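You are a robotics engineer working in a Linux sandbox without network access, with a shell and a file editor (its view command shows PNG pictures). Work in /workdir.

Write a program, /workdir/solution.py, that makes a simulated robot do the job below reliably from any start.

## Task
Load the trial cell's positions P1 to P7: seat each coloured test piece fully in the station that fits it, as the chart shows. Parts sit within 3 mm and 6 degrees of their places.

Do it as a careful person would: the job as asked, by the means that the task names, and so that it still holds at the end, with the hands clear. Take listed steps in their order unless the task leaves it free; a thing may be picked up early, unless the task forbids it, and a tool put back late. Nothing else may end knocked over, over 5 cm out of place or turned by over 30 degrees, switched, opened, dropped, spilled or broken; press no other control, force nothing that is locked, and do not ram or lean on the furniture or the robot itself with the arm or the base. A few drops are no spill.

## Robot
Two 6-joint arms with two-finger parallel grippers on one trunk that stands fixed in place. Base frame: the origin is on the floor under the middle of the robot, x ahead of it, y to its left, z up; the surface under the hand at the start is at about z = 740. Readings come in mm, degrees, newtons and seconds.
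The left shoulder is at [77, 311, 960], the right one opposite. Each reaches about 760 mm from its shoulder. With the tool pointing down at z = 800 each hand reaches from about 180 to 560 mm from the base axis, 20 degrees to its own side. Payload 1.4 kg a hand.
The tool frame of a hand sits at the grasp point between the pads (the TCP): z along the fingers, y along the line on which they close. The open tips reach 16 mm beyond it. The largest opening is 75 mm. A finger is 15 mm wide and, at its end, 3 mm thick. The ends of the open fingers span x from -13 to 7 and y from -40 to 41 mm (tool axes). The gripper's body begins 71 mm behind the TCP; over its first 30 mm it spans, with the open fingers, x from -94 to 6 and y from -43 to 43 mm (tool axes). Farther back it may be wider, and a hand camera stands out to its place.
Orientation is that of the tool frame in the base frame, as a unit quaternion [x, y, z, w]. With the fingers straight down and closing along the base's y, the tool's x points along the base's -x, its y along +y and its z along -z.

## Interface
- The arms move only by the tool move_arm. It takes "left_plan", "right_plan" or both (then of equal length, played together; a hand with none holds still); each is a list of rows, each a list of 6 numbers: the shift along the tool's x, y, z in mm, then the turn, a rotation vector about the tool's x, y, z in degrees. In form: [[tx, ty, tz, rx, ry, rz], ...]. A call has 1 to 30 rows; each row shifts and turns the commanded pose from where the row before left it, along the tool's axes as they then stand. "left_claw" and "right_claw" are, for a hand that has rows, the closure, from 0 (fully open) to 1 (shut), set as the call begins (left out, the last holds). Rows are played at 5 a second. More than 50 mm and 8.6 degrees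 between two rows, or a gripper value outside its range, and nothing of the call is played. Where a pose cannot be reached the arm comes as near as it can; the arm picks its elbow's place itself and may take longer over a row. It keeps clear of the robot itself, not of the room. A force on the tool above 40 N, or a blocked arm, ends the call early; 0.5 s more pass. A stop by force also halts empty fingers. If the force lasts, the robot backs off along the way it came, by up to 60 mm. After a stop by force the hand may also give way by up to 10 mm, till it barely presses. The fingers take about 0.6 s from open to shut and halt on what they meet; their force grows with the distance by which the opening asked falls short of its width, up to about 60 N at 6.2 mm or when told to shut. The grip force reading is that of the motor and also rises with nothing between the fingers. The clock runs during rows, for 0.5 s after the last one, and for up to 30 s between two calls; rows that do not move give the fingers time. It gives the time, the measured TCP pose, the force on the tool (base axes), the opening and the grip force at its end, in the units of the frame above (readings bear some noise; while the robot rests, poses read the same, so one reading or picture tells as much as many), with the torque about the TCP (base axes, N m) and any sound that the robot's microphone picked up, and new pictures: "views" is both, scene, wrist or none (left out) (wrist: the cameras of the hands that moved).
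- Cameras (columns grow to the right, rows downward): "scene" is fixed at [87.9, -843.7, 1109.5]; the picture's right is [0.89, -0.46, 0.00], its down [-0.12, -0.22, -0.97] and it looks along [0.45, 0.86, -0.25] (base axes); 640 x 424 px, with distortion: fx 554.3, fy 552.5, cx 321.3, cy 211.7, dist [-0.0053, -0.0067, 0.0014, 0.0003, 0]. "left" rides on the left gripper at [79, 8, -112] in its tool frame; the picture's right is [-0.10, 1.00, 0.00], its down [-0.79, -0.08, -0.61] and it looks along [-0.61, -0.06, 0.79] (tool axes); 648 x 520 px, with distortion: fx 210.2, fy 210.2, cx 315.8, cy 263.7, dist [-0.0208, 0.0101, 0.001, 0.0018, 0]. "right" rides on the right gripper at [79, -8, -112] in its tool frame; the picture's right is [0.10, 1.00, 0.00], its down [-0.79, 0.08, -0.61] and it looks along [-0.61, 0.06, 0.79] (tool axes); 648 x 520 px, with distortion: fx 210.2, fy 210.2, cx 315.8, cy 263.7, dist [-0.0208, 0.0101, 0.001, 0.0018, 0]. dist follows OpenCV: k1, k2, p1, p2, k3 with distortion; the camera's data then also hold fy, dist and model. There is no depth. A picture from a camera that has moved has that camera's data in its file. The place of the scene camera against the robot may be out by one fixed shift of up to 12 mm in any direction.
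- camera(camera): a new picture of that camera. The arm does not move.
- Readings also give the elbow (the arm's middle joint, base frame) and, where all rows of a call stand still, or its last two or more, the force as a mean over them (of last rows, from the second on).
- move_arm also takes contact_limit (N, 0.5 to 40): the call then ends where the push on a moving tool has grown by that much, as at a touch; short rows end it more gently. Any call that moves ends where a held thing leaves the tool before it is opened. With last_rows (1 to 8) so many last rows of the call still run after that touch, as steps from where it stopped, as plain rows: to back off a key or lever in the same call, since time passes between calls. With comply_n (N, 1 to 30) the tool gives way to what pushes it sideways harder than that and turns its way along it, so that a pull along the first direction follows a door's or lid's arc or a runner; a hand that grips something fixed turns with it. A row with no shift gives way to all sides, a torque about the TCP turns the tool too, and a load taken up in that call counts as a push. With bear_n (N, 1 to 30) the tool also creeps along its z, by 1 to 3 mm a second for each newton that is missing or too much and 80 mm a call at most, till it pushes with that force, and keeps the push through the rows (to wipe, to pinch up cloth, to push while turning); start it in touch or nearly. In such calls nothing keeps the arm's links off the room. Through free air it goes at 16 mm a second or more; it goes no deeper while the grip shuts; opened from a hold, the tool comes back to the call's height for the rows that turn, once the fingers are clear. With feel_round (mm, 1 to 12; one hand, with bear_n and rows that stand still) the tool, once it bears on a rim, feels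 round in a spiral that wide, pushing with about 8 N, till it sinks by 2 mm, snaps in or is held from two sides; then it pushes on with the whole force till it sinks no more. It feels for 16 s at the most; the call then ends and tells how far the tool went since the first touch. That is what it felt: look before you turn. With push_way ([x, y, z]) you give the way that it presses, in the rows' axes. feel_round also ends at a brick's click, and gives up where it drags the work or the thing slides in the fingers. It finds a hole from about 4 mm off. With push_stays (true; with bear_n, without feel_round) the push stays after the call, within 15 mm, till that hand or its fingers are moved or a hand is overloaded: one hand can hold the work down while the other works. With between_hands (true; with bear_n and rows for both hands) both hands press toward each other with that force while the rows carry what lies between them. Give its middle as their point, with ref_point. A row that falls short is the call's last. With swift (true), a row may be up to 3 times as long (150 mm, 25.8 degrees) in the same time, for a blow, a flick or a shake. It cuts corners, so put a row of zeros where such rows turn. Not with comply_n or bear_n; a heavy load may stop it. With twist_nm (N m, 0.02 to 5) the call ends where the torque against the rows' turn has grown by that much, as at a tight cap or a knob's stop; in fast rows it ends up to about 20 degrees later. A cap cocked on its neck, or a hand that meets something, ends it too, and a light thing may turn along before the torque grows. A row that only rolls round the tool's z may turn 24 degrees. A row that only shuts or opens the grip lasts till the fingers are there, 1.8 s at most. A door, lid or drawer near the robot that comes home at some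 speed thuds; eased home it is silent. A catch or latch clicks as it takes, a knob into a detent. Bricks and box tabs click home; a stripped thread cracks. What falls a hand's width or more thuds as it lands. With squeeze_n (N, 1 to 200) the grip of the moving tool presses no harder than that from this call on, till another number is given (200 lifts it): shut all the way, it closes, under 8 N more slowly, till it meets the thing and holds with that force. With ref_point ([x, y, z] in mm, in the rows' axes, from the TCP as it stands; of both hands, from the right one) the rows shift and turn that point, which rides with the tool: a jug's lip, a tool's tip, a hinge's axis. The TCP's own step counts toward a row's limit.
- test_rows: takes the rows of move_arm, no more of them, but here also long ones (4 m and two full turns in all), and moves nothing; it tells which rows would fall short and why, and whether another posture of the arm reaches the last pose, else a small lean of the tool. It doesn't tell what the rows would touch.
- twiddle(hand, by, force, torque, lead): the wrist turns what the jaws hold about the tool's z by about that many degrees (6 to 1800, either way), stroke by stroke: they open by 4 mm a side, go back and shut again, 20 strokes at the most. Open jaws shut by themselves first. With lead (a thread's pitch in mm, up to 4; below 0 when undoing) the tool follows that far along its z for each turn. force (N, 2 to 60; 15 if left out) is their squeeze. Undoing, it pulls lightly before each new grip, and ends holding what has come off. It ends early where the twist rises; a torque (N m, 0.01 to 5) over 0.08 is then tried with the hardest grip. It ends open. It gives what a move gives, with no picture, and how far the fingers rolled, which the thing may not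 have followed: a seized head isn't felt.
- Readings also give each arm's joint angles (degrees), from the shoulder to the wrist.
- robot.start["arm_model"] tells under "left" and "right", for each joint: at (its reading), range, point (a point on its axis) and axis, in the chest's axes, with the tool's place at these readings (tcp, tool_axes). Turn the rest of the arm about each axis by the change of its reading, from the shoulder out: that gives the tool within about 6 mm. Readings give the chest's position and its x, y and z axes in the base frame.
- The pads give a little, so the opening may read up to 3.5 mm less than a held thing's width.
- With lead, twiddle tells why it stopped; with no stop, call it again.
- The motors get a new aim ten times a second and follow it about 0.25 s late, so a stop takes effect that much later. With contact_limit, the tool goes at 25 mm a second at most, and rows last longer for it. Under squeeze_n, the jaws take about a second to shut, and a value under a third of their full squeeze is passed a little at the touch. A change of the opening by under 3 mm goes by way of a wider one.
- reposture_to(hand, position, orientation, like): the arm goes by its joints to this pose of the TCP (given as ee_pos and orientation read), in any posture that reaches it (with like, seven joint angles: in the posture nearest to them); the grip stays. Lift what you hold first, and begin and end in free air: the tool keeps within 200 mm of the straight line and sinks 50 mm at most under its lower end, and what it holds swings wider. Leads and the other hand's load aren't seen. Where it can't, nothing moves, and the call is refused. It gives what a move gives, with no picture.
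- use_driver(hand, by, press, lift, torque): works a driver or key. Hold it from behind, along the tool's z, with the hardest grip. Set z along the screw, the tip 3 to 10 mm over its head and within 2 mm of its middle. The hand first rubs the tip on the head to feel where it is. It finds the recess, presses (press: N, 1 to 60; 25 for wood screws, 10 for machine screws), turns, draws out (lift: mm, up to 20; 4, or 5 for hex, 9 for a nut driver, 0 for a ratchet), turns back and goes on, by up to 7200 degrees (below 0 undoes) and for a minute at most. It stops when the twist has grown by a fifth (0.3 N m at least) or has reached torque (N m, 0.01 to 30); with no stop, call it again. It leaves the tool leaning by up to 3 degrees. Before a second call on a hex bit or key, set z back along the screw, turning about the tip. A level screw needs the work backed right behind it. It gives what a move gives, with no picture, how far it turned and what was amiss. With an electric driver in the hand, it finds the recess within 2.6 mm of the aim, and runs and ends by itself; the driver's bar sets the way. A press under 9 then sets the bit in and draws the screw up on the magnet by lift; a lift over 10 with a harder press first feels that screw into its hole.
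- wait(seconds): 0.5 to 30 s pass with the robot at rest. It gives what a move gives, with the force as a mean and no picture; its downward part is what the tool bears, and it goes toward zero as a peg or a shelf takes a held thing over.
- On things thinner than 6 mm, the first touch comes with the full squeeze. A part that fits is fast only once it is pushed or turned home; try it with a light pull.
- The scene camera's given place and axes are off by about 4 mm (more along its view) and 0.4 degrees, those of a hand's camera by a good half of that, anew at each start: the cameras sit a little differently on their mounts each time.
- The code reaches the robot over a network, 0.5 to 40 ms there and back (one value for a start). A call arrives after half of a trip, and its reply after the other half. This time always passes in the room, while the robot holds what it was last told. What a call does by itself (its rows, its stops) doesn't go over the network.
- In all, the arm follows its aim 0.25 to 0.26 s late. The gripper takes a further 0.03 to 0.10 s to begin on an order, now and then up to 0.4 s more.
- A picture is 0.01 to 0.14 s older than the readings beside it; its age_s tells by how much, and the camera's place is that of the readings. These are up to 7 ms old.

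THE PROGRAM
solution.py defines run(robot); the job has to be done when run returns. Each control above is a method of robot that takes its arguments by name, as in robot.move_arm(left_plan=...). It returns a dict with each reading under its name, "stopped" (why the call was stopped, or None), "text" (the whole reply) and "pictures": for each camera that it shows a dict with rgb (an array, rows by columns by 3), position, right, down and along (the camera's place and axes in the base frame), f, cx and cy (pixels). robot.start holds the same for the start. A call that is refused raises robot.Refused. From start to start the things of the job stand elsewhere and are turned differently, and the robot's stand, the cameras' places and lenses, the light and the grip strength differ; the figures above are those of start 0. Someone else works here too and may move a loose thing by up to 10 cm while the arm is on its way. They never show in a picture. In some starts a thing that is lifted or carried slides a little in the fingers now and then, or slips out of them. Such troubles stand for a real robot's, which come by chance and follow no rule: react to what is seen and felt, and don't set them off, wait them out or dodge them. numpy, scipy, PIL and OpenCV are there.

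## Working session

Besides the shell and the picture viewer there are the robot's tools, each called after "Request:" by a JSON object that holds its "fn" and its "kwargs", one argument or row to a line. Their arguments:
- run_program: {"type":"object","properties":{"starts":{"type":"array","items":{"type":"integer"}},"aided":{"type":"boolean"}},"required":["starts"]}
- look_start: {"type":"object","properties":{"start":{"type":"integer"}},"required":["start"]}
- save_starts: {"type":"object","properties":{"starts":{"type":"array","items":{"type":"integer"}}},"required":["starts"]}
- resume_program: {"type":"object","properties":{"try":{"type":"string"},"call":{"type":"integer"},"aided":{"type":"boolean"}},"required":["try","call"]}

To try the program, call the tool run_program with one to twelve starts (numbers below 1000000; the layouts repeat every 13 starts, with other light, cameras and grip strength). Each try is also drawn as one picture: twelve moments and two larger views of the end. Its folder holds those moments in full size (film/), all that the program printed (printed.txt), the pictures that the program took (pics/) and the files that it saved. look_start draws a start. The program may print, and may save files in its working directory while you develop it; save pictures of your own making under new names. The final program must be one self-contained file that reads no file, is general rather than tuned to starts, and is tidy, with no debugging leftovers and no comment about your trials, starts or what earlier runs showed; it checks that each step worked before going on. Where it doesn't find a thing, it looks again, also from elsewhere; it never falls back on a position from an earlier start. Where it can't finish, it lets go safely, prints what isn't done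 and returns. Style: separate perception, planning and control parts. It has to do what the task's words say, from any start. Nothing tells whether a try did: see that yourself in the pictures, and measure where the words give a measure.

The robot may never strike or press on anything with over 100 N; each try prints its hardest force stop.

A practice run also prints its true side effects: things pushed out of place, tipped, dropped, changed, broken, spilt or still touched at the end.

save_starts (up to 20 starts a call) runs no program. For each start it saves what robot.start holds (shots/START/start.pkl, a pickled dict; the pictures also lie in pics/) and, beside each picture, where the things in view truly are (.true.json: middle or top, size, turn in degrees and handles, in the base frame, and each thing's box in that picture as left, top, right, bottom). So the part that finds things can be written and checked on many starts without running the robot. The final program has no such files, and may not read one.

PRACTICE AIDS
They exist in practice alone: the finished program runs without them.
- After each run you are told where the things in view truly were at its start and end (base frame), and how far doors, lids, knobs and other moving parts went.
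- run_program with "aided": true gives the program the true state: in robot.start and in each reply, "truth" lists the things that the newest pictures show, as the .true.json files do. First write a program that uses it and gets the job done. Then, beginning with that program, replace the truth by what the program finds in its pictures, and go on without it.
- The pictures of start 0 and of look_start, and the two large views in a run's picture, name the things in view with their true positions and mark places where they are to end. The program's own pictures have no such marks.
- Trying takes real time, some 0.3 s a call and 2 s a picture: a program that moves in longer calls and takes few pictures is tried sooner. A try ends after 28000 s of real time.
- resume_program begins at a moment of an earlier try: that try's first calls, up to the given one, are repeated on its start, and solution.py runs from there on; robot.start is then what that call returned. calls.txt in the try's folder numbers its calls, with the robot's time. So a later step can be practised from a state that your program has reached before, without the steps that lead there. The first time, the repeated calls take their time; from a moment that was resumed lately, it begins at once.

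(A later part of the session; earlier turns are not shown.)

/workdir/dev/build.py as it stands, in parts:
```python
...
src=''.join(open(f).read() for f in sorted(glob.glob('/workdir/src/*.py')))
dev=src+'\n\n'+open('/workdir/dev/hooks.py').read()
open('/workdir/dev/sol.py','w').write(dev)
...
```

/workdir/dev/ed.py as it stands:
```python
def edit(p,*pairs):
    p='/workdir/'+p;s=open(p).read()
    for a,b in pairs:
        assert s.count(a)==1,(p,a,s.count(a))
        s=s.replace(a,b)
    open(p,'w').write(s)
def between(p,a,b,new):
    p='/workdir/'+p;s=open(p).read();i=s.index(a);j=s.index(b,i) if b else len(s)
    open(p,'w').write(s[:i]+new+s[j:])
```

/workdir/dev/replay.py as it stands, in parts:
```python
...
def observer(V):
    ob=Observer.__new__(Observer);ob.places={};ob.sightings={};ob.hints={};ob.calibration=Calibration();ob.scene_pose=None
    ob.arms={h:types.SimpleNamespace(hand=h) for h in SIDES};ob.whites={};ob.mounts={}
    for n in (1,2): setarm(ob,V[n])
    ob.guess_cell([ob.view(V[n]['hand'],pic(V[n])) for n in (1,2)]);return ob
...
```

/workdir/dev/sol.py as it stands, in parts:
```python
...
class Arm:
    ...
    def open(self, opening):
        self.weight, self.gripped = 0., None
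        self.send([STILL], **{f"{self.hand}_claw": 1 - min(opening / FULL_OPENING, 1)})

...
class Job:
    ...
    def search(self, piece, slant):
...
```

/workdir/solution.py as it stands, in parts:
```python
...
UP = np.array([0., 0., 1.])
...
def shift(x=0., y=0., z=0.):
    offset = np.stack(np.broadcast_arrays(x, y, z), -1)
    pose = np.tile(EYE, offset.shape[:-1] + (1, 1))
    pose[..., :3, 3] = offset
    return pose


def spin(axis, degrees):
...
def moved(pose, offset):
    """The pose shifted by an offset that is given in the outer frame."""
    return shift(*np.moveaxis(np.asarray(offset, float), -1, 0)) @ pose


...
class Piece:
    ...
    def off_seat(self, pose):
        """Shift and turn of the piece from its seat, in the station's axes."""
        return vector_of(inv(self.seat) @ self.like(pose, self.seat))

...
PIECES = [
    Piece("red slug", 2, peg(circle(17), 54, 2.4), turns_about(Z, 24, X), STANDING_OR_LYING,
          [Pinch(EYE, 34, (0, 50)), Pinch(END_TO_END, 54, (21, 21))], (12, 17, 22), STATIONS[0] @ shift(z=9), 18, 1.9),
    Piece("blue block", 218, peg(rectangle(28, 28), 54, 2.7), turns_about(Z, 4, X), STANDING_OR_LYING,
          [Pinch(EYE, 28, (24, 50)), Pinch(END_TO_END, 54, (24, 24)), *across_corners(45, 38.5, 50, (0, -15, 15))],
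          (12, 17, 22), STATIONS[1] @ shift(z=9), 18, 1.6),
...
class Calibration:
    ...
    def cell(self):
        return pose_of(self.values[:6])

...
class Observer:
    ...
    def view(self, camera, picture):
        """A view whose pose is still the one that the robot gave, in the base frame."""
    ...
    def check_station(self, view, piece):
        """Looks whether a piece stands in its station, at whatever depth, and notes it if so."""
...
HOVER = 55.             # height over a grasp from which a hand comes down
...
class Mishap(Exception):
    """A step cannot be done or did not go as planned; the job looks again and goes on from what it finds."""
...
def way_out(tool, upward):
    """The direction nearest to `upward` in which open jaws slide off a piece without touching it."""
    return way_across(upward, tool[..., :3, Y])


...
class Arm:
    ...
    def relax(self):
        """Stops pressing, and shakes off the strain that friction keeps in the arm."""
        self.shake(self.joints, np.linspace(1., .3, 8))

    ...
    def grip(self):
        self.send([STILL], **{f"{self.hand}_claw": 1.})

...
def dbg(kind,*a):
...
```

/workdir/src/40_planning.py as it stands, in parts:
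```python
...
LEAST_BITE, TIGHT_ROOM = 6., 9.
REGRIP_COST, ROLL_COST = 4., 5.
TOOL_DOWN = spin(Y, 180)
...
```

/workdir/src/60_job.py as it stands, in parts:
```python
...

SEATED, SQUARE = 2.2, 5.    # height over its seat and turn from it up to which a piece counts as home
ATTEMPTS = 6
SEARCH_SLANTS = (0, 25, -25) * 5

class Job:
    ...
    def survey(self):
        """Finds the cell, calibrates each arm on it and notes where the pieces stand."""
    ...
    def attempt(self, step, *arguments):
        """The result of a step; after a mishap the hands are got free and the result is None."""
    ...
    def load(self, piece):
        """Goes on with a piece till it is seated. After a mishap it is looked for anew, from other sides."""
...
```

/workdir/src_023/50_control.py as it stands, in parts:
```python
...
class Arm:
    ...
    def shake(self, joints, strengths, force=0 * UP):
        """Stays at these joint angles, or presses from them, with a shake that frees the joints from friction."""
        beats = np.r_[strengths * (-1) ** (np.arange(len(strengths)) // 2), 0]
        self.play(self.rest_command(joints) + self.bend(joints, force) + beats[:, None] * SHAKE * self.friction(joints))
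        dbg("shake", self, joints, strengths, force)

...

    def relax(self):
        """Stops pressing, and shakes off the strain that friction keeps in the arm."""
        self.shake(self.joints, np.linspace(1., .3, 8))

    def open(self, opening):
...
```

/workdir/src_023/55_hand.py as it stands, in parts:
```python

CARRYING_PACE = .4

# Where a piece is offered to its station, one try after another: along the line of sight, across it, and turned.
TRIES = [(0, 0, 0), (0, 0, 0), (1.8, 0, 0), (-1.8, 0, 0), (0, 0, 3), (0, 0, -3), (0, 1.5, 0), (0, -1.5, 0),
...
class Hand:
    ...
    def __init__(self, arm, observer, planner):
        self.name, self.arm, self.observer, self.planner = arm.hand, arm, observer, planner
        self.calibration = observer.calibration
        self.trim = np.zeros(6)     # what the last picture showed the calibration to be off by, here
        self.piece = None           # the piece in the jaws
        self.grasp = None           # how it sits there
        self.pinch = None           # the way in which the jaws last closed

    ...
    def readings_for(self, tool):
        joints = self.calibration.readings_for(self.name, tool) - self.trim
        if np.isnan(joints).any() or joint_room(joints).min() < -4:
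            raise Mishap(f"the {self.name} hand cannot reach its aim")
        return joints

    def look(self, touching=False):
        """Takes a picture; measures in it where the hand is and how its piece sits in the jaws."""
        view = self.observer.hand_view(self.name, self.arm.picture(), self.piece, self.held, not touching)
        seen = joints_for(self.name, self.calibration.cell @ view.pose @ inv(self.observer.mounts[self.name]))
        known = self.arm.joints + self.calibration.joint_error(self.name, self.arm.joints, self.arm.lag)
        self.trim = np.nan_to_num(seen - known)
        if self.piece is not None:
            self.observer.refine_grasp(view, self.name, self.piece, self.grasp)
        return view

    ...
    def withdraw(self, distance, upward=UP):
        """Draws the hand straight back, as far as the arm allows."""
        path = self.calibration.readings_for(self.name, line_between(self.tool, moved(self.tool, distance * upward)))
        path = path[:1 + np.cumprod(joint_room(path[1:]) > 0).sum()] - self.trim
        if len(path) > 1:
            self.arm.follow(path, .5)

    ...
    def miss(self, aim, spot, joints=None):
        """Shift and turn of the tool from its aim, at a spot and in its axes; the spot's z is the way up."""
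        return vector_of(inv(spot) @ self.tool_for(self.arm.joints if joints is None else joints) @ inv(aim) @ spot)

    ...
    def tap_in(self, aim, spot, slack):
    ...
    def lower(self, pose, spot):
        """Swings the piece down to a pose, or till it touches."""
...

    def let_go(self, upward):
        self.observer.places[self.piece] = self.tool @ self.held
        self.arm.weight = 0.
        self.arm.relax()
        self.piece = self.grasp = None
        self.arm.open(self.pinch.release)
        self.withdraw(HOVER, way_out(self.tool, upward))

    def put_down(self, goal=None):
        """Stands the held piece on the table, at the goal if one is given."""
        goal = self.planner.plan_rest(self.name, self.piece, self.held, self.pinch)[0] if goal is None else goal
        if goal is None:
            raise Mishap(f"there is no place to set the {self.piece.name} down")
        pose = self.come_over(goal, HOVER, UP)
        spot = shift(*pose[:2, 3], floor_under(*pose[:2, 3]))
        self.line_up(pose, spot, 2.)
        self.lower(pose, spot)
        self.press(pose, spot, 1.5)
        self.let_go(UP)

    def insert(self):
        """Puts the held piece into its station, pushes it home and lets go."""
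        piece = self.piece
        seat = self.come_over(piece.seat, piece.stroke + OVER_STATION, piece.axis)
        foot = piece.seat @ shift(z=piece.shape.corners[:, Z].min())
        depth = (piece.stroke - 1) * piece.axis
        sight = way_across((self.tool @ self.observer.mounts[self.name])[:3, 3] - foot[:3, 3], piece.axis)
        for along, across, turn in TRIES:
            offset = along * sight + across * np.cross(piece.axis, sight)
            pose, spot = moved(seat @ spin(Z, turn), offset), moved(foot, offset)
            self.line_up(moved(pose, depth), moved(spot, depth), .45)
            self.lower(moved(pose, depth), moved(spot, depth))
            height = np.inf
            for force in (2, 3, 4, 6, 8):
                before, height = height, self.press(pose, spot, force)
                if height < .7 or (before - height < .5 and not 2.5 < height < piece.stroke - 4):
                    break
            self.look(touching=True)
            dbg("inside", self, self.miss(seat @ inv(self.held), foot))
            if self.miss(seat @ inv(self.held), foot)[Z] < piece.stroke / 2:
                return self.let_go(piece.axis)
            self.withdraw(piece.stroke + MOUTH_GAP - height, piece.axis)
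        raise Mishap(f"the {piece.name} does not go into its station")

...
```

Request:
{"fn": "run_program", "kwargs": {
  "starts": [33,35,37,39],
  "aided": true
}}

```text
start 33: the program ran to its end; ended at 622 s after 448 calls; force stops 0; side effects: none; picture: runs/024_start33/film.png
truly, at the start (base frame, mm): round slug middle [486.0, 353.0, 767.0], turned -164.0 degrees; square block middle [511.0, -392.0, 767.0], turned -53.0 degrees; hollow bush middle [665.0, -399.0, 762.0], turned 66.0 degrees; hexagon plug middle [532.0, 205.0, 768.0], turned -66.0 degrees; short shaft middle [397.0, 275.0, 755.0], turned 128.0 degrees; flat key middle [651.0, 186.0, 764.0], turned -93.0 degrees; two-hole link middle [399.0, -211.0, 751.0], turned -152.0 degrees
truly, at the end (base frame, mm): round slug middle [486.0, 353.0, 767.0], turned -164.0 degrees; square block middle [511.0, -392.0, 767.0], turned -53.0 degrees; hollow bush middle [665.0, -399.0, 762.0], turned 66.0 degrees; hexagon plug middle [532.0, 205.0, 768.0], turned -66.0 degrees; short shaft middle [512.0, -155.0, 787.0], turned 110.0 degrees; two-hole link middle [399.0, -211.0, 751.0], turned -152.0 degrees; position chart middle [854.0, -111.0, 873.0], turned -88.0 degrees

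start 35: the program ran to its end; ended at 643 s after 446 calls; force stops 0; side effects: none; picture: runs/024_start35/film.png
truly, at the start (base frame, mm): round slug middle [459.0, 203.0, 767.0], turned -150.0 degrees; square block middle [547.0, -393.0, 767.0], turned 150.0 degrees; hollow bush middle [457.0, -376.0, 762.0], turned 74.0 degrees; hexagon plug middle [610.0, 205.0, 768.0], turned -119.0 degrees; short shaft middle [409.0, -13.0, 755.0], turned 93.0 degrees; flat key middle [450.0, 270.0, 764.0], turned 157.0 degrees; two-hole link middle [624.0, -506.0, 751.0], turned -179.0 degrees
truly, at the end (base frame, mm): round slug middle [459.0, 203.0, 767.0], turned -150.0 degrees; square block middle [547.0, -393.0, 767.0], turned 150.0 degrees; hollow bush middle [457.0, -376.0, 762.0], turned 74.0 degrees; hexagon plug middle [610.0, 205.0, 768.0], turned -119.0 degrees; short shaft middle [512.0, -106.0, 787.0], turned -70.0 degrees; flat key middle [450.0, 270.0, 764.0], turned 157.0 degrees; two-hole link middle [624.0, -506.0, 751.0], turned -179.0 degrees; position chart middle [827.0, -49.0, 873.0], turned -82.0 degrees
the right arm was stopped: stopped in row 9 (right hand): the held thing left the tool; the commanded pose is now the measured one

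start 37: the program ran to its end; ended at 555 s after 416 calls; force stops 0; side effects: none; picture: runs/024_start37/film.png
truly, at the start (base frame, mm): round slug middle [483.0, 390.0, 767.0], turned 81.0 degrees; square block middle [541.0, -323.0, 767.0], turned 163.0 degrees; hollow bush middle [329.0, -305.0, 762.0], turned -84.0 degrees; hexagon plug middle [326.0, 297.0, 768.0], turned -62.0 degrees; short shaft middle [403.0, 300.0, 755.0], turned -12.0 degrees; flat key middle [348.0, 150.0, 764.0], turned -8.0 degrees; two-hole link middle [356.0, 73.0, 751.0], turned 97.0 degrees
truly, at the end (base frame, mm): round slug middle [483.0, 390.0, 767.0], turned 81.0 degrees; square block middle [541.0, -323.0, 767.0], turned 163.0 degrees; hollow bush middle [329.0, -305.0, 762.0], turned -84.0 degrees; hexagon plug middle [326.0, 297.0, 768.0], turned -62.0 degrees; short shaft middle [511.0, 45.0, 787.0], turned -70.0 degrees; flat key middle [348.0, 150.0, 764.0], turned -8.0 degrees; two-hole link middle [356.0, 73.0, 751.0], turned 97.0 degrees; position chart middle [788.0, 36.0, 873.0], turned -91.0 degrees

start 39: the program ran to its end; ended at 687 s after 465 calls; force stops 0; side effects: none; picture: runs/024_start39/film.png
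truly, at the start (base frame, mm): round slug middle [585.0, 316.0, 767.0], turned -40.0 degrees; square block middle [574.0, -347.0, 767.0], turned -90.0 degrees; hollow bush middle [561.0, -435.0, 762.0], turned 65.0 degrees; hexagon plug middle [382.0, 240.0, 768.0], turned -179.0 degrees; short shaft middle [471.0, 339.0, 755.0], turned 146.0 degrees; flat key middle [709.0, 290.0, 764.0], turned -170.0 degrees; two-hole link middle [435.0, -307.0, 751.0], turned -2.0 degrees
truly, at the end (base frame, mm): round slug middle [585.0, 316.0, 767.0], turned -40.0 degrees; square block middle [574.0, -347.0, 767.0], turned -90.0 degrees; hollow bush middle [561.0, -435.0, 762.0], turned 65.0 degrees; hexagon plug middle [382.0, 240.0, 768.0], turned -179.0 degrees; short shaft middle [562.0, -55.0, 787.0], turned 110.0 degrees; flat key middle [709.0, 290.0, 764.0], turned -170.0 degrees; two-hole link middle [435.0, -307.0, 751.0], turned -2.0 degrees; position chart middle [885.0, -79.0, 873.0], turned -93.0 degrees
```

```bash
cd /workdir; cat > /tmp/r.py <<'EOF'
import glob,re,sys
for d in sorted(glob.glob(f'/workdir/runs/{sys.argv[1]}_*')):
    print(d);cur=''
    for l in open(d+'/log.txt'):
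        if ' REL ' in l:
            w=l.split();t=re.search(r' t(\d+) tool',l);v=re.search(r'tool \[([^\]]*)\]',l).group(1).split()
            cur+=(f'v{w[2]} ' if w[3]=='pressed' else '')+f'{w[3][:4]} t{t.group(1) if t else "?"} '+(f'(y{v[1]} z{v[2]} r{v[3]}) ' if w[3] in('relaxed','waited','withdrawn') else '')
        if 'STATION orange' in l and cur:
            print(cur,'| seen',re.search(r'\[([^\]]*)\]',l).group(1));cur=''
EOF
python3 /tmp/r.py 024
```

```text
/workdir/runs/024_start33
v0 pres t0 rela t0 (y0.2 z-0.3 r-0.) open t7 wait t7 (y-0.2 z0.2 r-0.) with t7 (y0.7 z-35.2 r-0.1)  | seen -0.1 -0.4  0.5  6.5  0.6 -0.1
v1 pres t2 rela t2 (y0.1 z0.1 r0.) soft t2 open t4 wait t4 (y0.2 z-0.1 r-0.) with t4 (y-0.7 z-52.3 r0.4)  | seen -0.1  0.2  0.2 -4.4  1.4 -0. 
v2 pres t1 open t7 wait t7 (y0.2 z-0.1 r-0.) with t7 (y0.3 z-29.4 r0.1)  | seen  0.  -0.4  0.5  7.   0.5  0. 
v0 pres t1 rela t1 (y0. z-0.3 r-0.) open t2 wait t2 (y-0.1 z-0.2 r-0.) with t2 (y-1.6 z-51.5 r0.5)  | seen  0.3 -0.5  0.1  0.4  1.4 -0.1
v1 pres t1 rela t1 (y0. z0.3 r0.1) soft t1 open t2 wait t2 (y0. z0.1 r0.1) with t2 (y-2. z-50.1 r1.1)  | seen  0.3 -0.3 -0.2  1.8  1.2 -0. 
v2 pres t2 open t3 wait t3 (y-1.7 z1.6 r0.3) with t3 (y-3.7 z-50.1 r1.1)  | seen  0.1 -0.3 -0.   3.3  1.5  0.1
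v0 pres t1 rela t1 (y0.3 z-0.2 r-0.) open t5 wait t5 (y0.1 z-0.2 r-0.) with t5 (y-2.6 z-51.7 r0.7)  | seen  0.2 -0.5 -0.2  3.3  1.4 -0.1
v1 pres t1 rela t1 (y0.1 z-0.3 r-0.1) soft t1 open t3 wait t3 (y0.1 z-0. r-0.1) with t3 (y-3.7 z-49.8 r0.7)  | seen  0.1 -0.5  0.1  3.4  1.4  0.2
v2 pres t1 open t2 wait t2 (y-3.2 z2.9 r0.6) with t2 (y-4.6 z-49.3 r1.1)  | seen -0.  -0.6 -0.1  0.9  1.3  0.1
v0 pres t2 rela t2 (y0.1 z-0.1 r-0.) open t4 wait t4 (y0.3 z-0.2 r-0.1) with t4 (y-1.8 z-50.9 r0.4)  | seen  0.1 -0.4 -0.5  2.4  1.1 -0.3
/workdir/runs/024_start35
v0 pres t1 rela t1 (y-0.7 z-0.6 r-0.2) open t4 wait t4 (y-0.6 z-0.5 r-0.2) with t4 (y0. z-52.7 r-0.6)  | seen -0.1 -0.4 -0.4  4.7 -0.3 -0. 
v1 pres t1 rela t1 (y-0.2 z-0.2 r-0.2) soft t1 open t4 wait t4 (y-0.2 z-0.3 r-0.2) with t4 (y0.6 z-52.1 r-0.7)  | seen -0.1  0.4 -0.4 -4.8 -1.3 -0.1
v2 pres t0 open t8 wait t8 (y0.2 z0.1 r-0.2) with t8 (y-0.4 z-37.7 r-0.1)  | seen -0.1 -0.4  0.4  7.4  0.3 -0.1
v0 pres t46 rela t46 (y0.1 z0. r-0.) open t45 wait t45 (y0.1 z0.1 r-0.) with t45 (y1.1 z-54.6 r-0.2)  | seen 0.1 0.1 0.2 0.3 1.3 0.7
v1 pres t45 rela t45 (y0.4 z-0.3 r-0.) soft t45 open t45 wait t45 (y0.3 z-0.1 r-0.) with t45 (y1.1 z-52.9 r0.2)  | seen  0.4 -0.7 -0.5 -2.  -0.1 -0.1
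v2 pres t46 open t45 wait t45 (y0.2 z-0.4 r-0.1) with t45 (y-0.4 z-52.5 r0.2)  | seen  0.2 -0.3 -0.   1.1  0.4 -0.1
v0 pres t45 rela t45 (y0.5 z-0.6 r-0.1) open t45 wait t45 (y0.5 z-0.3 r-0.1) with t45 (y1.1 z-54.6 r-0.2)  | seen  0.3 -0.5 -1.2 -0.7 -0.2  0.1
v1 pres t46 rela t46 (y0.7 z-0.6 r-0.2) soft t46 open t45 wait t45 (y0.6 z-0.6 r-0.2) with t45 (y-0.6 z-51.2 r0.1)  | seen  0.2 -0.2 -0.8  0.4  0.5  0.1
v2 pres t45 open t45 wait t45 (y-2. z2.3 r0.3) with t45 (y-3. z-50. r0.6)  | seen  0.3 -0.5 -0.2 -0.1  0.5  0. 
/workdir/runs/024_start37
v0 pres t1 rela t1 (y0.4 z-0.2 r-0.) open t1 wait t1 (y-0.4 z-0.1 r-0.) with t1 (y-0.5 z-53.5 r-0.1)  | seen  0.1 -0.4 -0.3  1.3  1.1  0.4
v1 pres t0 rela t0 (y-0.7 z-0.1 r0.) soft t0 open t7 wait t7 (y-1. z0.1 r0.) with t7 (y-1. z-48.9 r0.1)  | seen -0.2 -0.5 -0.1  5.9  1.  -0.1
v2 pres t0 open t7 wait t7 (y-0.7 z0.2 r0.) with t7 (y0.4 z-51.5 r-0.)  | seen -0.2 -0.3  0.7  6.8  1.2 -0. 
v0 pres t1 rela t0 (y-0.4 z-0.1 r0.1) open t0 wait t0 (y-0.2 z-0.1 r0.1) with t0 (y-1.1 z-49.7 r0.4)  | seen  0.2  0.1  0.4 -1.8  1.4 -0. 
v1 pres t1 rela t1 (y-0.4 z-0.1 r0.1) soft t1 open t1 wait t1 (y-0.2 z-0.1 r0.1) with t1 (y-0.3 z-47.2 r0.3)  | seen -0.1 -0.3 -0.1  0.9  0.9 -0. 
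v2 pres t1 open t5 wait t5 (y-0.4 z0.4 r-0.) with t5 (y-0.3 z-49. r0.2)  | seen -0.2 -0.5 -0.3  4.1  1.  -0. 
v0 pres t1 rela t1 (y0.2 z-0.2 r-0.1) open t1 wait t1 (y-0.2 z-0. r-0.1) with t1 (y-1. z-51.3 r-0.1)  | seen  0.  -0.3 -0.5  0.8  1.1 -0. 
v1 pres t1 rela t1 (y0. z-0.2 r-0.1) soft t1 open t1 wait t1 (y0.1 z-0.1 r-0.1) with t1 (y-0.1 z-50.9 r-0.1)  | seen -0.  -0.3 -0.5 -0.5  1.  -0.3
v2 pres t1 open t3 wait t3 (y0. z-0.1 r-0.) with t3 (y-0.8 z-46.8 r0.2)  | seen  0.1 -0.5 -0.3  2.   0.9  0. 
/workdir/runs/024_start39
v0 pres t0 rela t0 (y-0.6 z0.4 r0.1) open t0 wait t0 (y-0.9 z0.5 r0.1) with t0 (y-0. z-33.5 r0.2)  | seen -0.  -0.2  0.1 -0.1  0.6  0.6
v1 pres t0 rela t0 (y0.3 z-0. r-0.) soft t0 open t5 wait t5 (y-0. z0.2 r-0.) with t5 (y1.7 z-33.8 r-0.1)  | seen -0.1 -0.3  0.4  5.5  0.7  0.1
v2 pres t0 open t5 wait t5 (y-0.4 z-0.3 r0.) with t5 (y-0.2 z-34.4 r0.1)  | seen -0.  -0.4  0.3  5.4  0.6 -0.2
v0 pres t0 rela t0 (y-0. z-0.4 r-0.) open t0 wait t0 (y0.2 z-0.4 r-0.) with t0 (y-0.2 z-35.2 r-0.)  | seen  0.   0.3  0.5 -0.7  0.8  0.1
v1 pres t0 rela t0 (y0.7 z-0.6 r-0.1) soft t0 open t6 wait t6 (y1.2 z-0.6 r-0.1) with t6 (y1.6 z-35.5 r-0.1)  | seen -0.1 -0.4  0.1  5.8  0.6  0.1
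v2 pres t0 open t6 wait t6 (y0.5 z0.1 r-0.) with t6 (y1.6 z-33. r-0.1)  | seen -0.  -0.3  0.8  6.1  0.6 -0.1
v0 pres t1 rela t1 (y-0.3 z-0.1 r0.) open t8 wait t8 (y-0.1 z-0.1 r0.) with t8 (y1.2 z-34.1 r0.)  | seen -0.1 -0.4  0.6  8.3  0.6 -0.2
v1 pres t1 rela t1 (y-0.6 z0.3 r0.) soft t1 open t6 wait t6 (y-0.6 z0.4 r0.) with t6 (y0.5 z-32.2 r0.)  | seen  0.  -0.4  0.6  6.6  0.6 -0.1
v2 pres t0 open t6 wait t6 (y-0. z-0.1 r-0.) with t6 (y0.8 z-33.4 r0.1)  | seen -0.  -0.5  0.3  6.4  0.6  0. 
```

```bash
cd /workdir && cat > /tmp/e.py <<'EOF'
import sys; sys.path.insert(0,'/workdir/dev')
from ed import *
between('src/55_hand.py','    def let_go(self, upward):','    def put_down(','''    def let_go(self):
        self.observer.places[self.piece] = self.tool @ self.held
        self.arm.weight = 0.
        self.arm.relax()
        self.piece = self.grasp = None
        self.arm.open(self.pinch.release)

    def roll_back(self, piece, aim):
        """Pinches a piece with unstrained jaws, as long as it has rolled in its station on being let go."""
        for _ in range(6):
            seen = self.observer.check_station(self.look(), piece)
            if not seen or abs(piece.off_seat(self.observer.places[piece])[3]) < SQUARE / 2:
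                return
            self.tap_in(aim, piece.seat, .35)
            dbg("NOTE roll back", self.miss(aim, piece.seat))
            self.arm.grip()
            self.arm.open(self.pinch.release)

''')
edit('src/55_hand.py',('''        self.let_go(UP)
''','''        self.let_go()
        self.withdraw(HOVER, way_out(self.tool, UP))
'''),
('''            self.lower(moved(pose, depth), moved(spot, depth))
''','''            if not self.sees_cell:
                raise Mishap(f"the station of the {piece.name} cannot be made out")
            self.lower(moved(pose, depth), moved(spot, depth))
'''),
('''            if self.miss(seat @ inv(self.held), foot)[Z] < piece.stroke / 2:
                return self.let_go(piece.axis)
''','''            aim = seat @ inv(self.held)
            if self.miss(aim, foot)[Z] < piece.stroke / 2:
                self.let_go()
                if piece.rolls:
                    self.roll_back(piece, aim)
                return self.withdraw(HOVER, way_out(self.tool, piece.axis))
'''),
('''        self.trim = np.nan_to_num(seen - known)
''','''        self.trim, self.sees_cell = np.nan_to_num(seen - known), view.registered
'''),
('''        self.piece = None           # the piece in the jaws
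''','''        self.sees_cell = False      # whether that picture could be fitted to the cell
        self.piece = None           # the piece in the jaws
'''),
('''CARRYING_PACE = .4
''','''CARRYING_PACE = .4
SEATED, SQUARE = 2.2, 4.5   # height over its seat and turn from it up to which a piece counts as home
'''))
edit('src/60_job.py',('''SEATED, SQUARE = 2.2, 5.    # height over its seat and turn from it up to which a piece counts as home
''',''))
EOF
python3 /tmp/e.py; cat > dev/t_shaft.py <<'EOF'

def _run(self):
    self.survey();p=PIECES[4];self.load(p)
    for k in range(7):
        self.attempt(self.advance,p)
        if p not in self.places: self.load(p)
Job.run=_run
EOF
python3 dev/build.py dev && cat dev/t_shaft.py >> solution.py
cat > /tmp/r.py <<'EOF'
import glob,re,sys
for d in sorted(glob.glob(f'/workdir/runs/{sys.argv[1]}_*')):
    print(d);cur=''
    for l in open(d+'/log.txt'):
        if 'PLAN' in l: print(cur);cur=l.split()[4][0]+l.split()[6]+' '
        if 'roll back' in l: cur+='['+' '.join(re.search(r'\[([^\]]*)\]',l).group(1).split()[1:4])+'] '
        if 'MISHAP' in l: cur+=l
        if 'STATION orange' in l:
            v=re.search(r'\[([^\]]*)\]',l).group(1).split();cur+=f'{l.split()[4]} y{v[1]} r{v[3]}/{l.split()[-1]}  '
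    print(cur)
EOF
```

```text
(no output)
```

Request:
{"fn": "run_program", "kwargs": {
  "starts": [33,35,37,39],
  "aided": true
}}

```text
start 33: the program ran to its end; ended at 935 s after 647 calls; force stops 0; side effects: none; picture: runs/025_start33/film.png
truly, at the start (base frame, mm): round slug middle [486.0, 353.0, 767.0], turned -164.0 degrees; square block middle [511.0, -392.0, 767.0], turned -53.0 degrees; hollow bush middle [665.0, -399.0, 762.0], turned 66.0 degrees; hexagon plug middle [532.0, 205.0, 768.0], turned -66.0 degrees; short shaft middle [397.0, 275.0, 755.0], turned 128.0 degrees; flat key middle [651.0, 186.0, 764.0], turned -93.0 degrees; two-hole link middle [399.0, -211.0, 751.0], turned -152.0 degrees
truly, at the end (base frame, mm): round slug middle [486.0, 353.0, 767.0], turned -164.0 degrees; square block middle [511.0, -392.0, 767.0], turned -53.0 degrees; hollow bush middle [665.0, -399.0, 762.0], turned 66.0 degrees; short shaft middle [512.0, -155.0, 787.0], turned 110.0 degrees; flat key middle [651.0, 186.0, 764.0], turned -93.0 degrees; two-hole link middle [399.0, -211.0, 751.0], turned -152.0 degrees; position chart middle [854.0, -111.0, 873.0], turned -88.0 degrees

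start 35: the program ran to its end; ended at 613 s after 421 calls; force stops 0; side effects: none; picture: runs/025_start35/film.png
truly, at the start (base frame, mm): round slug middle [459.0, 203.0, 767.0], turned -150.0 degrees; square block middle [547.0, -393.0, 767.0], turned 150.0 degrees; hollow bush middle [457.0, -376.0, 762.0], turned 74.0 degrees; hexagon plug middle [610.0, 205.0, 768.0], turned -119.0 degrees; short shaft middle [409.0, -13.0, 755.0], turned 93.0 degrees; flat key middle [450.0, 270.0, 764.0], turned 157.0 degrees; two-hole link middle [624.0, -506.0, 751.0], turned -179.0 degrees
truly, at the end (base frame, mm): round slug middle [459.0, 203.0, 767.0], turned -150.0 degrees; square block middle [547.0, -393.0, 767.0], turned 150.0 degrees; hollow bush middle [457.0, -376.0, 762.0], turned 74.0 degrees; hexagon plug middle [610.0, 205.0, 768.0], turned -119.0 degrees; short shaft middle [512.0, -105.0, 787.0], turned 110.0 degrees; flat key middle [450.0, 270.0, 764.0], turned 157.0 degrees; two-hole link middle [624.0, -506.0, 751.0], turned -179.0 degrees; position chart middle [827.0, -49.0, 873.0], turned -82.0 degrees
the right arm was stopped: stopped in row 9 (right hand): the held thing left the tool; the commanded pose is now the measured one

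start 37: the program ran to its end; ended at 864 s after 637 calls; force stops 0; side effects: none; picture: runs/025_start37/film.png
truly, at the start (base frame, mm): round slug middle [483.0, 390.0, 767.0], turned 81.0 degrees; square block middle [541.0, -323.0, 767.0], turned 163.0 degrees; hollow bush middle [329.0, -305.0, 762.0], turned -84.0 degrees; hexagon plug middle [326.0, 297.0, 768.0], turned -62.0 degrees; short shaft middle [403.0, 300.0, 755.0], turned -12.0 degrees; flat key middle [348.0, 150.0, 764.0], turned -8.0 degrees; two-hole link middle [356.0, 73.0, 751.0], turned 97.0 degrees
truly, at the end (base frame, mm): round slug middle [483.0, 390.0, 767.0], turned 81.0 degrees; square block middle [541.0, -323.0, 767.0], turned 163.0 degrees; hollow bush middle [329.0, -305.0, 762.0], turned -84.0 degrees; hexagon plug middle [326.0, 297.0, 768.0], turned -62.0 degrees; short shaft middle [512.0, 44.0, 787.0], turned -70.0 degrees; flat key middle [348.0, 150.0, 764.0], turned -8.0 degrees; two-hole link middle [356.0, 73.0, 751.0], turned 97.0 degrees; position chart middle [788.0, 36.0, 873.0], turned -91.0 degrees

start 39: the program ran to its end; ended at 487 s after 346 calls; force stops 0; side effects: none; picture: runs/025_start39/film.png
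truly, at the start (base frame, mm): round slug middle [585.0, 316.0, 767.0], turned -40.0 degrees; square block middle [574.0, -347.0, 767.0], turned -90.0 degrees; hollow bush middle [561.0, -435.0, 762.0], turned 65.0 degrees; hexagon plug middle [382.0, 240.0, 768.0], turned -179.0 degrees; short shaft middle [471.0, 339.0, 755.0], turned 146.0 degrees; flat key middle [709.0, 290.0, 764.0], turned -170.0 degrees; two-hole link middle [435.0, -307.0, 751.0], turned -2.0 degrees
truly, at the end (base frame, mm): round slug middle [585.0, 316.0, 767.0], turned -40.0 degrees; square block middle [574.0, -347.0, 767.0], turned -90.0 degrees; hollow bush middle [561.0, -435.0, 762.0], turned 65.0 degrees; hexagon plug middle [382.0, 240.0, 768.0], turned -179.0 degrees; short shaft middle [562.0, -56.0, 787.0], turned 110.0 degrees; flat key middle [709.0, 290.0, 764.0], turned -170.0 degrees; two-hole link middle [435.0, -307.0, 751.0], turned -2.0 degrees; position chart middle [885.0, -79.0, 873.0], turned -93.0 degrees
```

```bash
cd /workdir; python3 /tmp/r.py 025
```

```text
/workdir/runs/025_start33

l50 q0.98 y-0.1 r8.8/t7  [0.2 0.5 -0.] q0.97 y-0.2 r12.3/t11  [-0.1 0.4 -0.1] q0.92 y-0.2 r17.6/t15  [-0.1 0.5 -0.1] q0.96 y-0. r14.8/t15  [-0.1 0.5 -0.1] q0.97 y-0. r15./t15  [-0.1 0.7 -0.1] q0.96 y-0. r15.3/t15  [-0.1 0.8 -0.1] q0.85 y-0.1 r14.2/t15  q0.94 y0.1 r14.4/t15  q0.96 y-0. r14.1/t15  
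r17 q0.95 y-0.1 r14./t15  q0.96 y-0.3 r5.7/t5  [0.3 1.3 -0.1] q0.86 y-0.4 r14.8/t15  [0.2 1.2 -0.1] q0.91 y0.4 r14.1/t15  [0.3 1.5 -0.2] q0.92 y0.5 r13.7/t15  [0.4 1.5 -0.1] q0.89 y0.4 r13.7/t15  [0.6 2. -0.1] q0.90 y0.5 r14.6/t15  [0.6 2.1 -0.1] q0.95 y0.2 r14.1/t15  q0.93 y0.1 r15.9/t15  q0.98 y0.1 r13.1/t15  
r19 q0.97 y0.2 r13.8/t15  q0.89 y0.2 r-5.1/t6  [0.5 1. -0.1] q0.88 y0.3 r-11.4/t11  [0.2 1.3 -0.2] q0.91 y0.6 r-15.2/t15  [0.3 1.4 -0.2] q0.89 y0.3 r-14.9/t15  [0.5 1.5 -0.2] q0.90 y0.4 r-15.2/t15  [0.5 1.5 -0.2] q0.90 y0.5 r-15.2/t15  [0.6 1.6 -0.1] q0.95 y0.4 r-15./t15  q0.91 y0.3 r-15.3/t15  q0.95 y0. r-15.9/t15  
l60 q0.97 y0.6 r-14.9/t15  q0.93 y-0.3 r-0.8/t3  q0.89 y-0.3 r2.7/t3  
r10 q0.85 y-0.4 r2.4/t3  q0.94 y-0.1 r2.8/t2  [0.6 1.4 0.2] q0.90 y-0.5 r9.9/t10  [0.2 1.3 0.2] q0.90 y-0.1 r15./t15  [0.2 1.4 0.2] q0.90 y0.4 r15.1/t15  [0.2 1.4 0.2] q0.89 y0.4 r15.1/t15  [0.2 1.5 0.2] q0.88 y0.4 r15.1/t15  [0.3 1.5 0.2] q0.92 y0.2 r13.9/t15  q0.93 y0.1 r13.5/t15  q0.97 y0.3 r13.5/t15  
r16 q0.95 y0.3 r13.9/t15  q0.93 y-0.2 r1.9/t1  q0.81 y-0.4 r0.5/t1  
r9 q0.81 y-0.4 r-0.5/t1  q0.94 y-0.2 r3.6/t3  [0.4 1.3 0.2] q0.94 y-0.4 r7.6/t7  [0.2 1.2 0.1] q0.87 y-0.4 r15.4/t15  [0.8 1.6 0.4] q0.88 y-0.4 r15.5/t15  [0.5 1.9 0.3] q0.89 y0.4 r13.8/t15  [0.4 1.7 0.2] q0.88 y0.6 r14.6/t15  [0.4 1.8 0.2] q0.94 y0.5 r13.3/t15  q0.95 y-0.1 r13.5/t15  q0.95 y0.5 r14.7/t15  
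r17 q0.94 y0.6 r13.2/t15  q0.97 y-0.4 r0.6/t1  q0.78 y-0.6 r-1./t1  
r9 q0.82 y-0.2 r0.8/t1  q0.94 y0.3 r-1.4/t2  q0.81 y0.3 r-1.9/t2  
r14 q0.82 y0.3 r-2.5/t2  q0.95 y-0.4 r2.3/t3  [0.5 0.9 0.3] q0.90 y-0.4 r14.8/t15  [0.3 0.8 0.2] q0.94 y0.4 r14.2/t15  [0.3 1.1 0.2] q0.93 y0.4 r15.3/t15  [0.2 1. 0.2] q0.93 y0.3 r14.3/t15  [0.2 1. 0.2] q0.94 y0.3 r15.2/t15  [0.1 0.9 0.2] q0.92 y0.1 r14.3/t15  q0.94 y0.2 r14.2/t15  q0.97 y-0. r12.7/t15  
r19 q0.97 y-0.1 r13.9/t15  q0.95 y-0.5 r2.7/t4  [0.2 1.3 -0.] q0.91 y-0.5 r15.1/t15  [0.2 1.3 -0.] q0.96 y0.3 r15./t15  [0.4 1.4 0.] q0.93 y0.5 r14.8/t15  [0.3 1.4 -0.] q0.94 y0.4 r15./t15  [0.3 1.4 0.] q0.94 y0.4 r15.1/t15  [0.6 1.7 0.1] q0.91 y0.3 r13.6/t15  q0.93 y0.1 r15.1/t15  q0.96 y0.2 r15.2/t15  
/workdir/runs/025_start35

r16 q0.93 y-0.2 r7.3/t7  [0.1 0.8 -0.5] q0.93 y-0.6 r15.6/t15  [0.8 1.6 -0.4] q0.94 y-0.3 r14.7/t15  [1.2 2.9 -0.4] q0.94 y-0.5 r14.8/t15  [1. 3.3 -0.3] q0.93 y-0.3 r15.5/t15  [1.3 3.7 -0.3] q0.92 y-0. r14.2/t15  [2.5 7.1 -0.2] q0.92 y-0.3 r-8./t35  q0.95 y0.2 r-9.8/t35  q0.93 y-0.2 r-10.9/t35  
l45 q0.94 y-0.1 r-9.3/t35  q0.95 y-0.4 r0.8/t45  q0.95 y-0.3 r0.2/t45  
r5 q0.90 y-0.5 r-1./t45  q0.95 y-0.2 r0.7/t45  q0.89 y-0.2 r-0.2/t45  
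r4 q0.88 y-0.3 r-0.7/t45  q0.95 y-0.3 r0.5/t45  q0.94 y-0.3 r0.9/t45  
r4 q0.89 y-0.4 r0.2/t45   342.9 MISHAP the right arm was stopped: stopped in row 9 (right hand): the held thing left the tool; the commanded pose is now the measured one
q0.93 y0.3 r15.1/t105  q0.92 y0.4 r16.2/t105  q0.91 y0.6 r15.5/t105  q0.98 y0. r14.1/t105  
r16 q0.93 y0.1 r14.4/t105  q0.92 y0.1 r0.7/t135  q0.98 y0.1 r-0.2/t135  
r4 q0.89 y-0. r-1.1/t135  q0.93 y0.1 r1.2/t135  q0.89 y-0.2 r-2./t135  
r2 q0.88 y-0.1 r-1.9/t135  q0.91 y-0.3 r-0.5/t135  q0.87 y-0.3 r-1./t135  
r4 q0.88 y-0.1 r1.5/t135  q0.94 y0. r0.9/t135  q0.83 y-0.1 r-0./t135  
r5 q0.88 y-0.1 r-1./t135  q0.96 y-0.1 r1.6/t135  q0.89 y-0.3 r-0.1/t135  
/workdir/runs/025_start37

l20 q0.88 y-0.3 r-0.2/t0  q0.91 y-0.4 r0.1/t0  
l19 q0.92 y-0.4 r-0.6/t0  q0.88 y-0.3 r5./t5  [1.8 2.4 -0.1] q0.88 y-0.1 r3.7/t4  [0.7 1.7 -0.2] q0.85 y-0.5 r11.1/t12  [0.2 2.1 -0.4] q0.73 y-0.4 r-9.7/t15  [0.1 0.9 -0.5] q0.72 y0.1 r4.8/t15  [-0. 0.7 -0.2] q0.79 y0.4 r12.9/t15  [0.2 0.8 -0.3] q0.87 y0.1 r12.3/t15  q0.95 y0.2 r12.5/t15  q0.95 y0.4 r14./t15  
l24 q0.84 y0.2 r14./t15  q0.87 y-0.3 r2.9/t3  [-0.2 0.6 0.1] q0.89 y-0.3 r6.1/t6  [-0.1 0.7 0.1] q0.84 y-0.3 r12.1/t13  [-0.1 0.9 0.1] q0.76 y0.1 r4.7/t15  [0.1 1.1 0.2] q0.72 y-0.3 r-9.8/t15  [0.1 1.2 0.2] q0.80 y0.5 r13.8/t15  [0.6 2.1 0.5] q0.89 y-0.2 r12./t15  q0.96 y-0.2 r13.2/t15  q0.94 y-0.2 r14.2/t15  
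l24 q0.88 y-0.6 r13.2/t15  q0.89 y-0.2 r2.4/t2  [0.6 1.6 0.5] q0.89 y-0.2 r10.1/t11  [0.5 1.3 0.6] q0.82 y-0. r14.2/t15  [0.7 1.8 0.8] q0.81 y0.9 r13.4/t15  [0.6 1.8 0.7] q0.81 y0.7 r13.4/t15  [0.5 1.8 0.7] q0.80 y0.7 r13.3/t15  [0.5 1.8 0.7] q0.90 y0.2 r12./t15  q0.92 y-0.1 r14.1/t15  q0.94 y0.1 r14.2/t15  
l24 q0.88 y-0.1 r13.3/t15  q0.89 y-0.3 r2.5/t3  [0.4 2.2 0.8] q0.87 y-0.3 r6.8/t7  [0.5 2.3 0.8] q0.83 y-0.4 r13.8/t15  [0.3 2.3 0.6] q0.84 y0.5 r13./t15  [0.3 2.4 0.6] q0.82 y0.4 r13./t15  [0.4 2.5 0.6] q0.80 y0.6 r12.8/t15  [0.4 2.6 0.6] q0.89 y0.3 r12.3/t15  q0.93 y0.2 r13.8/t15  q0.93 y0.5 r14.6/t15  
l24 q0.85 y0.2 r13.1/t15  q0.91 y-0.3 r4./t4  [-0.7 -0.8 -0.2] q0.85 y-0.2 r7.8/t8  [-0.3 -0.7 -0.3] q0.84 y-0.4 r14./t15  [-0.2 -0.1 -0.6] q0.81 y0.2 r13.6/t15  [-0.1 -0.3 -0.2] q0.82 y-0. r14./t15  [-0.1 -0.4 -0.3] q0.84 y-0. r14./t15  [-0.2 -0.4 -0.3] q0.89 y-0.3 r12.8/t15  q0.94 y0.1 r13./t15  q0.95 y-0. r14.6/t15  
l24 q0.88 y-0.5 r12.8/t15  q0.87 y-0.2 r2.4/t3  [0.5 1.9 -0.2] q0.89 y-0.2 r4.4/t4  [0.3 1.8 -0.1] q0.83 y-0.4 r14.2/t15  [0.7 2.2 -0.1] q0.83 y0.5 r13.1/t15  [0.3 2.4 -0.1] q0.81 y0.5 r13.7/t15  [0.3 2.4 -0.1] q0.81 y0.6 r12.9/t15  [0.4 2.5 -0.1] q0.86 y0.3 r11.9/t15  q0.96 y0.2 r12.8/t15  q0.93 y0.6 r14.5/t15  
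l24 q0.87 y0.1 r12.7/t15  q0.82 y-0.3 r11.4/t12  [0.9 3.9 -0.2] q0.78 y-0.2 r0.9/t15  q0.90 y-0.6 r13./t15  q0.95 y-0.3 r13.4/t15  q0.95 y-0.6 r14.6/t15  
/workdir/runs/025_start39

l50 q0.95 y-0.1 r6.2/t3  [0.1 0.2 0.3] q0.95 y-0.1 r6.7/t6  [0. 0.2 0.3] q0.94 y0.2 r-0.3/t1  q0.96 y0.4 r-0.4/t1  
l49 q0.98 y0.4 r-0.2/t1  q0.93 y0.3 r-1.1/t1  q0.96 y0.4 r-0.9/t1  
l49 q0.97 y0.5 r-0.8/t1  q0.93 y0.1 r0./t1  q0.96 y0.1 r-1.5/t1  
l49 q0.95 y0.2 r-1.8/t1  q0.92 y-0.1 r2.5/t4  [0.1 0.3 0.3] q0.95 y-0.2 r7./t9  [0.1 0.4 0.4] q0.97 y-0.3 r14.1/t15  [0. 0.4 0.3] q0.96 y-0. r14.7/t15  [-0. 0.4 0.3] q0.96 y-0. r14.6/t15  [-0.1 0.3 0.3] q0.97 y-0.1 r14.2/t15  [-0. 0.4 0.4] q0.90 y-0.1 r14.2/t15  q0.95 y0.1 r16.8/t15  q0.97 y-0.1 r14.6/t15  
l51 q0.94 y-0.2 r14.9/t15  q0.95 y0.1 r-0.2/t45  q0.95 y-0.1 r-1.1/t45  
l49 q0.97 y0.3 r-0.3/t45  q0.94 y0. r-2./t45  q0.97 y0.4 r0.1/t45  
l49 q0.97 y0.3 r-0.3/t45  q0.94 y0.2 r-0.1/t45  q0.97 y0.4 r0.4/t45  
l49 q0.96 y0.3 r-0.5/t45  q0.95 y0. r0.6/t45  q0.99 y0. r0./t45  
```

```bash
cd /workdir && cat > /tmp/e.py <<'EOF'
import sys; sys.path.insert(0,'/workdir/dev')
from ed import *
between('src/55_hand.py','    def let_go(self):','    def put_down(','''    def let_go(self, upward, joints, force=0 * UP):
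        """Eases the arm at these joint angles, opens the jaws and draws the hand back."""
        self.observer.places[self.piece] = self.tool @ self.held
        self.arm.relax(joints, self.calibration.cell[:3, :3] @ force)
        self.piece = self.grasp = None
        self.arm.open(self.pinch.release)
        self.withdraw(HOVER, way_out(self.tool, upward))

    def leave_in_station(self, seat):
        """Lets a seated piece go. One that would roll is left leaning on one side of its forks."""
        piece = self.piece
        if not piece.rolls:
            return self.let_go(piece.axis, self.arm.joints)
        leaning = piece.seat @ shift(y=-.5) @ spin(X, 1.5) @ inv(piece.seat) @ seat
        self.let_go(piece.axis, self.readings_for(leaning @ inv(self.held)), -piece.seat[:3, Y])

''')
edit('src/55_hand.py',('''        self.let_go()
        self.withdraw(HOVER, way_out(self.tool, UP))
''','''        self.let_go(UP, self.arm.joints)
'''),
('''            aim = seat @ inv(self.held)
            if self.miss(aim, foot)[Z] < piece.stroke / 2:
                self.let_go()
                if piece.rolls:
                    self.roll_back(piece, aim)
                return self.withdraw(HOVER, way_out(self.tool, piece.axis))
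''','''            if self.miss(seat @ inv(self.held), foot)[Z] < piece.stroke / 2:
                return self.leave_in_station(seat)
'''),
('''SEATED, SQUARE = 2.2, 4.5   # height over its seat and turn from it up to which a piece counts as home
''',''))
edit('src/60_job.py',('''ATTEMPTS = 6
''','''SEATED, SQUARE = 2.2, 4.5   # height over its seat and turn from it up to which a piece counts as home
ATTEMPTS = 6
'''))
edit('src/50_control.py',('''    def relax(self):
        """Stops pressing, and shakes off the strain that friction keeps in the arm."""
        self.shake(self.joints, np.linspace(1., .3, 8))
''','''    def relax(self, joints, force):
        """Stops bearing the piece, and shakes off the strain that friction keeps in the arm, all but this force."""
        self.weight = 0.
        self.shake(joints, np.linspace(1., .3, 8), force)
'''))
edit('src/40_planning.py',('REGRIP_COST, ROLL_COST = 4., 5.','REGRIP_COST, ROLL_COST = 4., 12.'))
EOF
python3 /tmp/e.py; python3 dev/build.py dev && cat dev/t_shaft.py >> solution.py
```

```text
(no output)
```

Request:
{"fn": "run_program", "kwargs": {
  "starts": [33,35,37,39],
  "aided": true
}}

```text
start 33: the program ran to its end; ended at 535 s after 342 calls; force stops 0; side effects: none; picture: runs/026_start33/film.png
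truly, at the start (base frame, mm): round slug middle [486.0, 353.0, 767.0], turned -164.0 degrees; square block middle [511.0, -392.0, 767.0], turned -53.0 degrees; hollow bush middle [665.0, -399.0, 762.0], turned 66.0 degrees; hexagon plug middle [532.0, 205.0, 768.0], turned -66.0 degrees; short shaft middle [397.0, 275.0, 755.0], turned 128.0 degrees; flat key middle [651.0, 186.0, 764.0], turned -93.0 degrees; two-hole link middle [399.0, -211.0, 751.0], turned -152.0 degrees
truly, at the end (base frame, mm): round slug middle [486.0, 353.0, 767.0], turned -164.0 degrees; square block middle [511.0, -392.0, 767.0], turned -53.0 degrees; hollow bush middle [665.0, -399.0, 762.0], turned 66.0 degrees; hexagon plug middle [532.0, 205.0, 768.0], turned -66.0 degrees; short shaft middle [512.0, -156.0, 787.0], turned 110.0 degrees; two-hole link middle [399.0, -211.0, 751.0], turned -152.0 degrees; position chart middle [854.0, -111.0, 873.0], turned -88.0 degrees

start 35: the program ran to its end; ended at 595 s after 346 calls; force stops 0; side effects: none; picture: runs/026_start35/film.png
truly, at the start (base frame, mm): round slug middle [459.0, 203.0, 767.0], turned -150.0 degrees; square block middle [547.0, -393.0, 767.0], turned 150.0 degrees; hollow bush middle [457.0, -376.0, 762.0], turned 74.0 degrees; hexagon plug middle [610.0, 205.0, 768.0], turned -119.0 degrees; short shaft middle [409.0, -13.0, 755.0], turned 93.0 degrees; flat key middle [450.0, 270.0, 764.0], turned 157.0 degrees; two-hole link middle [624.0, -506.0, 751.0], turned -179.0 degrees
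truly, at the end (base frame, mm): round slug middle [459.0, 203.0, 767.0], turned -150.0 degrees; square block middle [547.0, -393.0, 767.0], turned 150.0 degrees; hollow bush middle [457.0, -376.0, 762.0], turned 74.0 degrees; hexagon plug middle [610.0, 205.0, 768.0], turned -119.0 degrees; short shaft middle [512.0, -106.0, 787.0], turned 110.0 degrees; flat key middle [450.0, 270.0, 764.0], turned 157.0 degrees; position chart middle [827.0, -49.0, 873.0], turned -82.0 degrees

start 37: the program ran to its end; ended at 545 s after 343 calls; force stops 0; side effects: none; picture: runs/026_start37/film.png
truly, at the start (base frame, mm): round slug middle [483.0, 390.0, 767.0], turned 81.0 degrees; square block middle [541.0, -323.0, 767.0], turned 163.0 degrees; hollow bush middle [329.0, -305.0, 762.0], turned -84.0 degrees; hexagon plug middle [326.0, 297.0, 768.0], turned -62.0 degrees; short shaft middle [403.0, 300.0, 755.0], turned -12.0 degrees; flat key middle [348.0, 150.0, 764.0], turned -8.0 degrees; two-hole link middle [356.0, 73.0, 751.0], turned 97.0 degrees
truly, at the end (base frame, mm): round slug middle [483.0, 390.0, 767.0], turned 81.0 degrees; square block middle [541.0, -323.0, 767.0], turned 163.0 degrees; hollow bush middle [329.0, -305.0, 762.0], turned -84.0 degrees; hexagon plug middle [326.0, 297.0, 768.0], turned -62.0 degrees; short shaft middle [511.0, 45.0, 787.0], turned -70.0 degrees; flat key middle [348.0, 150.0, 764.0], turned -8.0 degrees; two-hole link middle [356.0, 73.0, 751.0], turned 97.0 degrees; position chart middle [788.0, 36.0, 873.0], turned -91.0 degrees

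start 39: the program ran to its end; ended at 571 s after 406 calls; force stops 0; side effects: none; picture: runs/026_start39/film.png
truly, at the start (base frame, mm): round slug middle [585.0, 316.0, 767.0], turned -40.0 degrees; square block middle [574.0, -347.0, 767.0], turned -90.0 degrees; hollow bush middle [561.0, -435.0, 762.0], turned 65.0 degrees; hexagon plug middle [382.0, 240.0, 768.0], turned -179.0 degrees; short shaft middle [471.0, 339.0, 755.0], turned 146.0 degrees; flat key middle [709.0, 290.0, 764.0], turned -170.0 degrees; two-hole link middle [435.0, -307.0, 751.0], turned -2.0 degrees
truly, at the end (base frame, mm): round slug middle [585.0, 316.0, 767.0], turned -40.0 degrees; square block middle [574.0, -347.0, 767.0], turned -90.0 degrees; hollow bush middle [561.0, -435.0, 762.0], turned 65.0 degrees; hexagon plug middle [382.0, 240.0, 768.0], turned -179.0 degrees; short shaft middle [562.0, -56.0, 787.0], turned 110.0 degrees; flat key middle [709.0, 290.0, 764.0], turned -170.0 degrees; two-hole link middle [435.0, -307.0, 751.0], turned -2.0 degrees; position chart middle [885.0, -79.0, 873.0], turned -93.0 degrees
```

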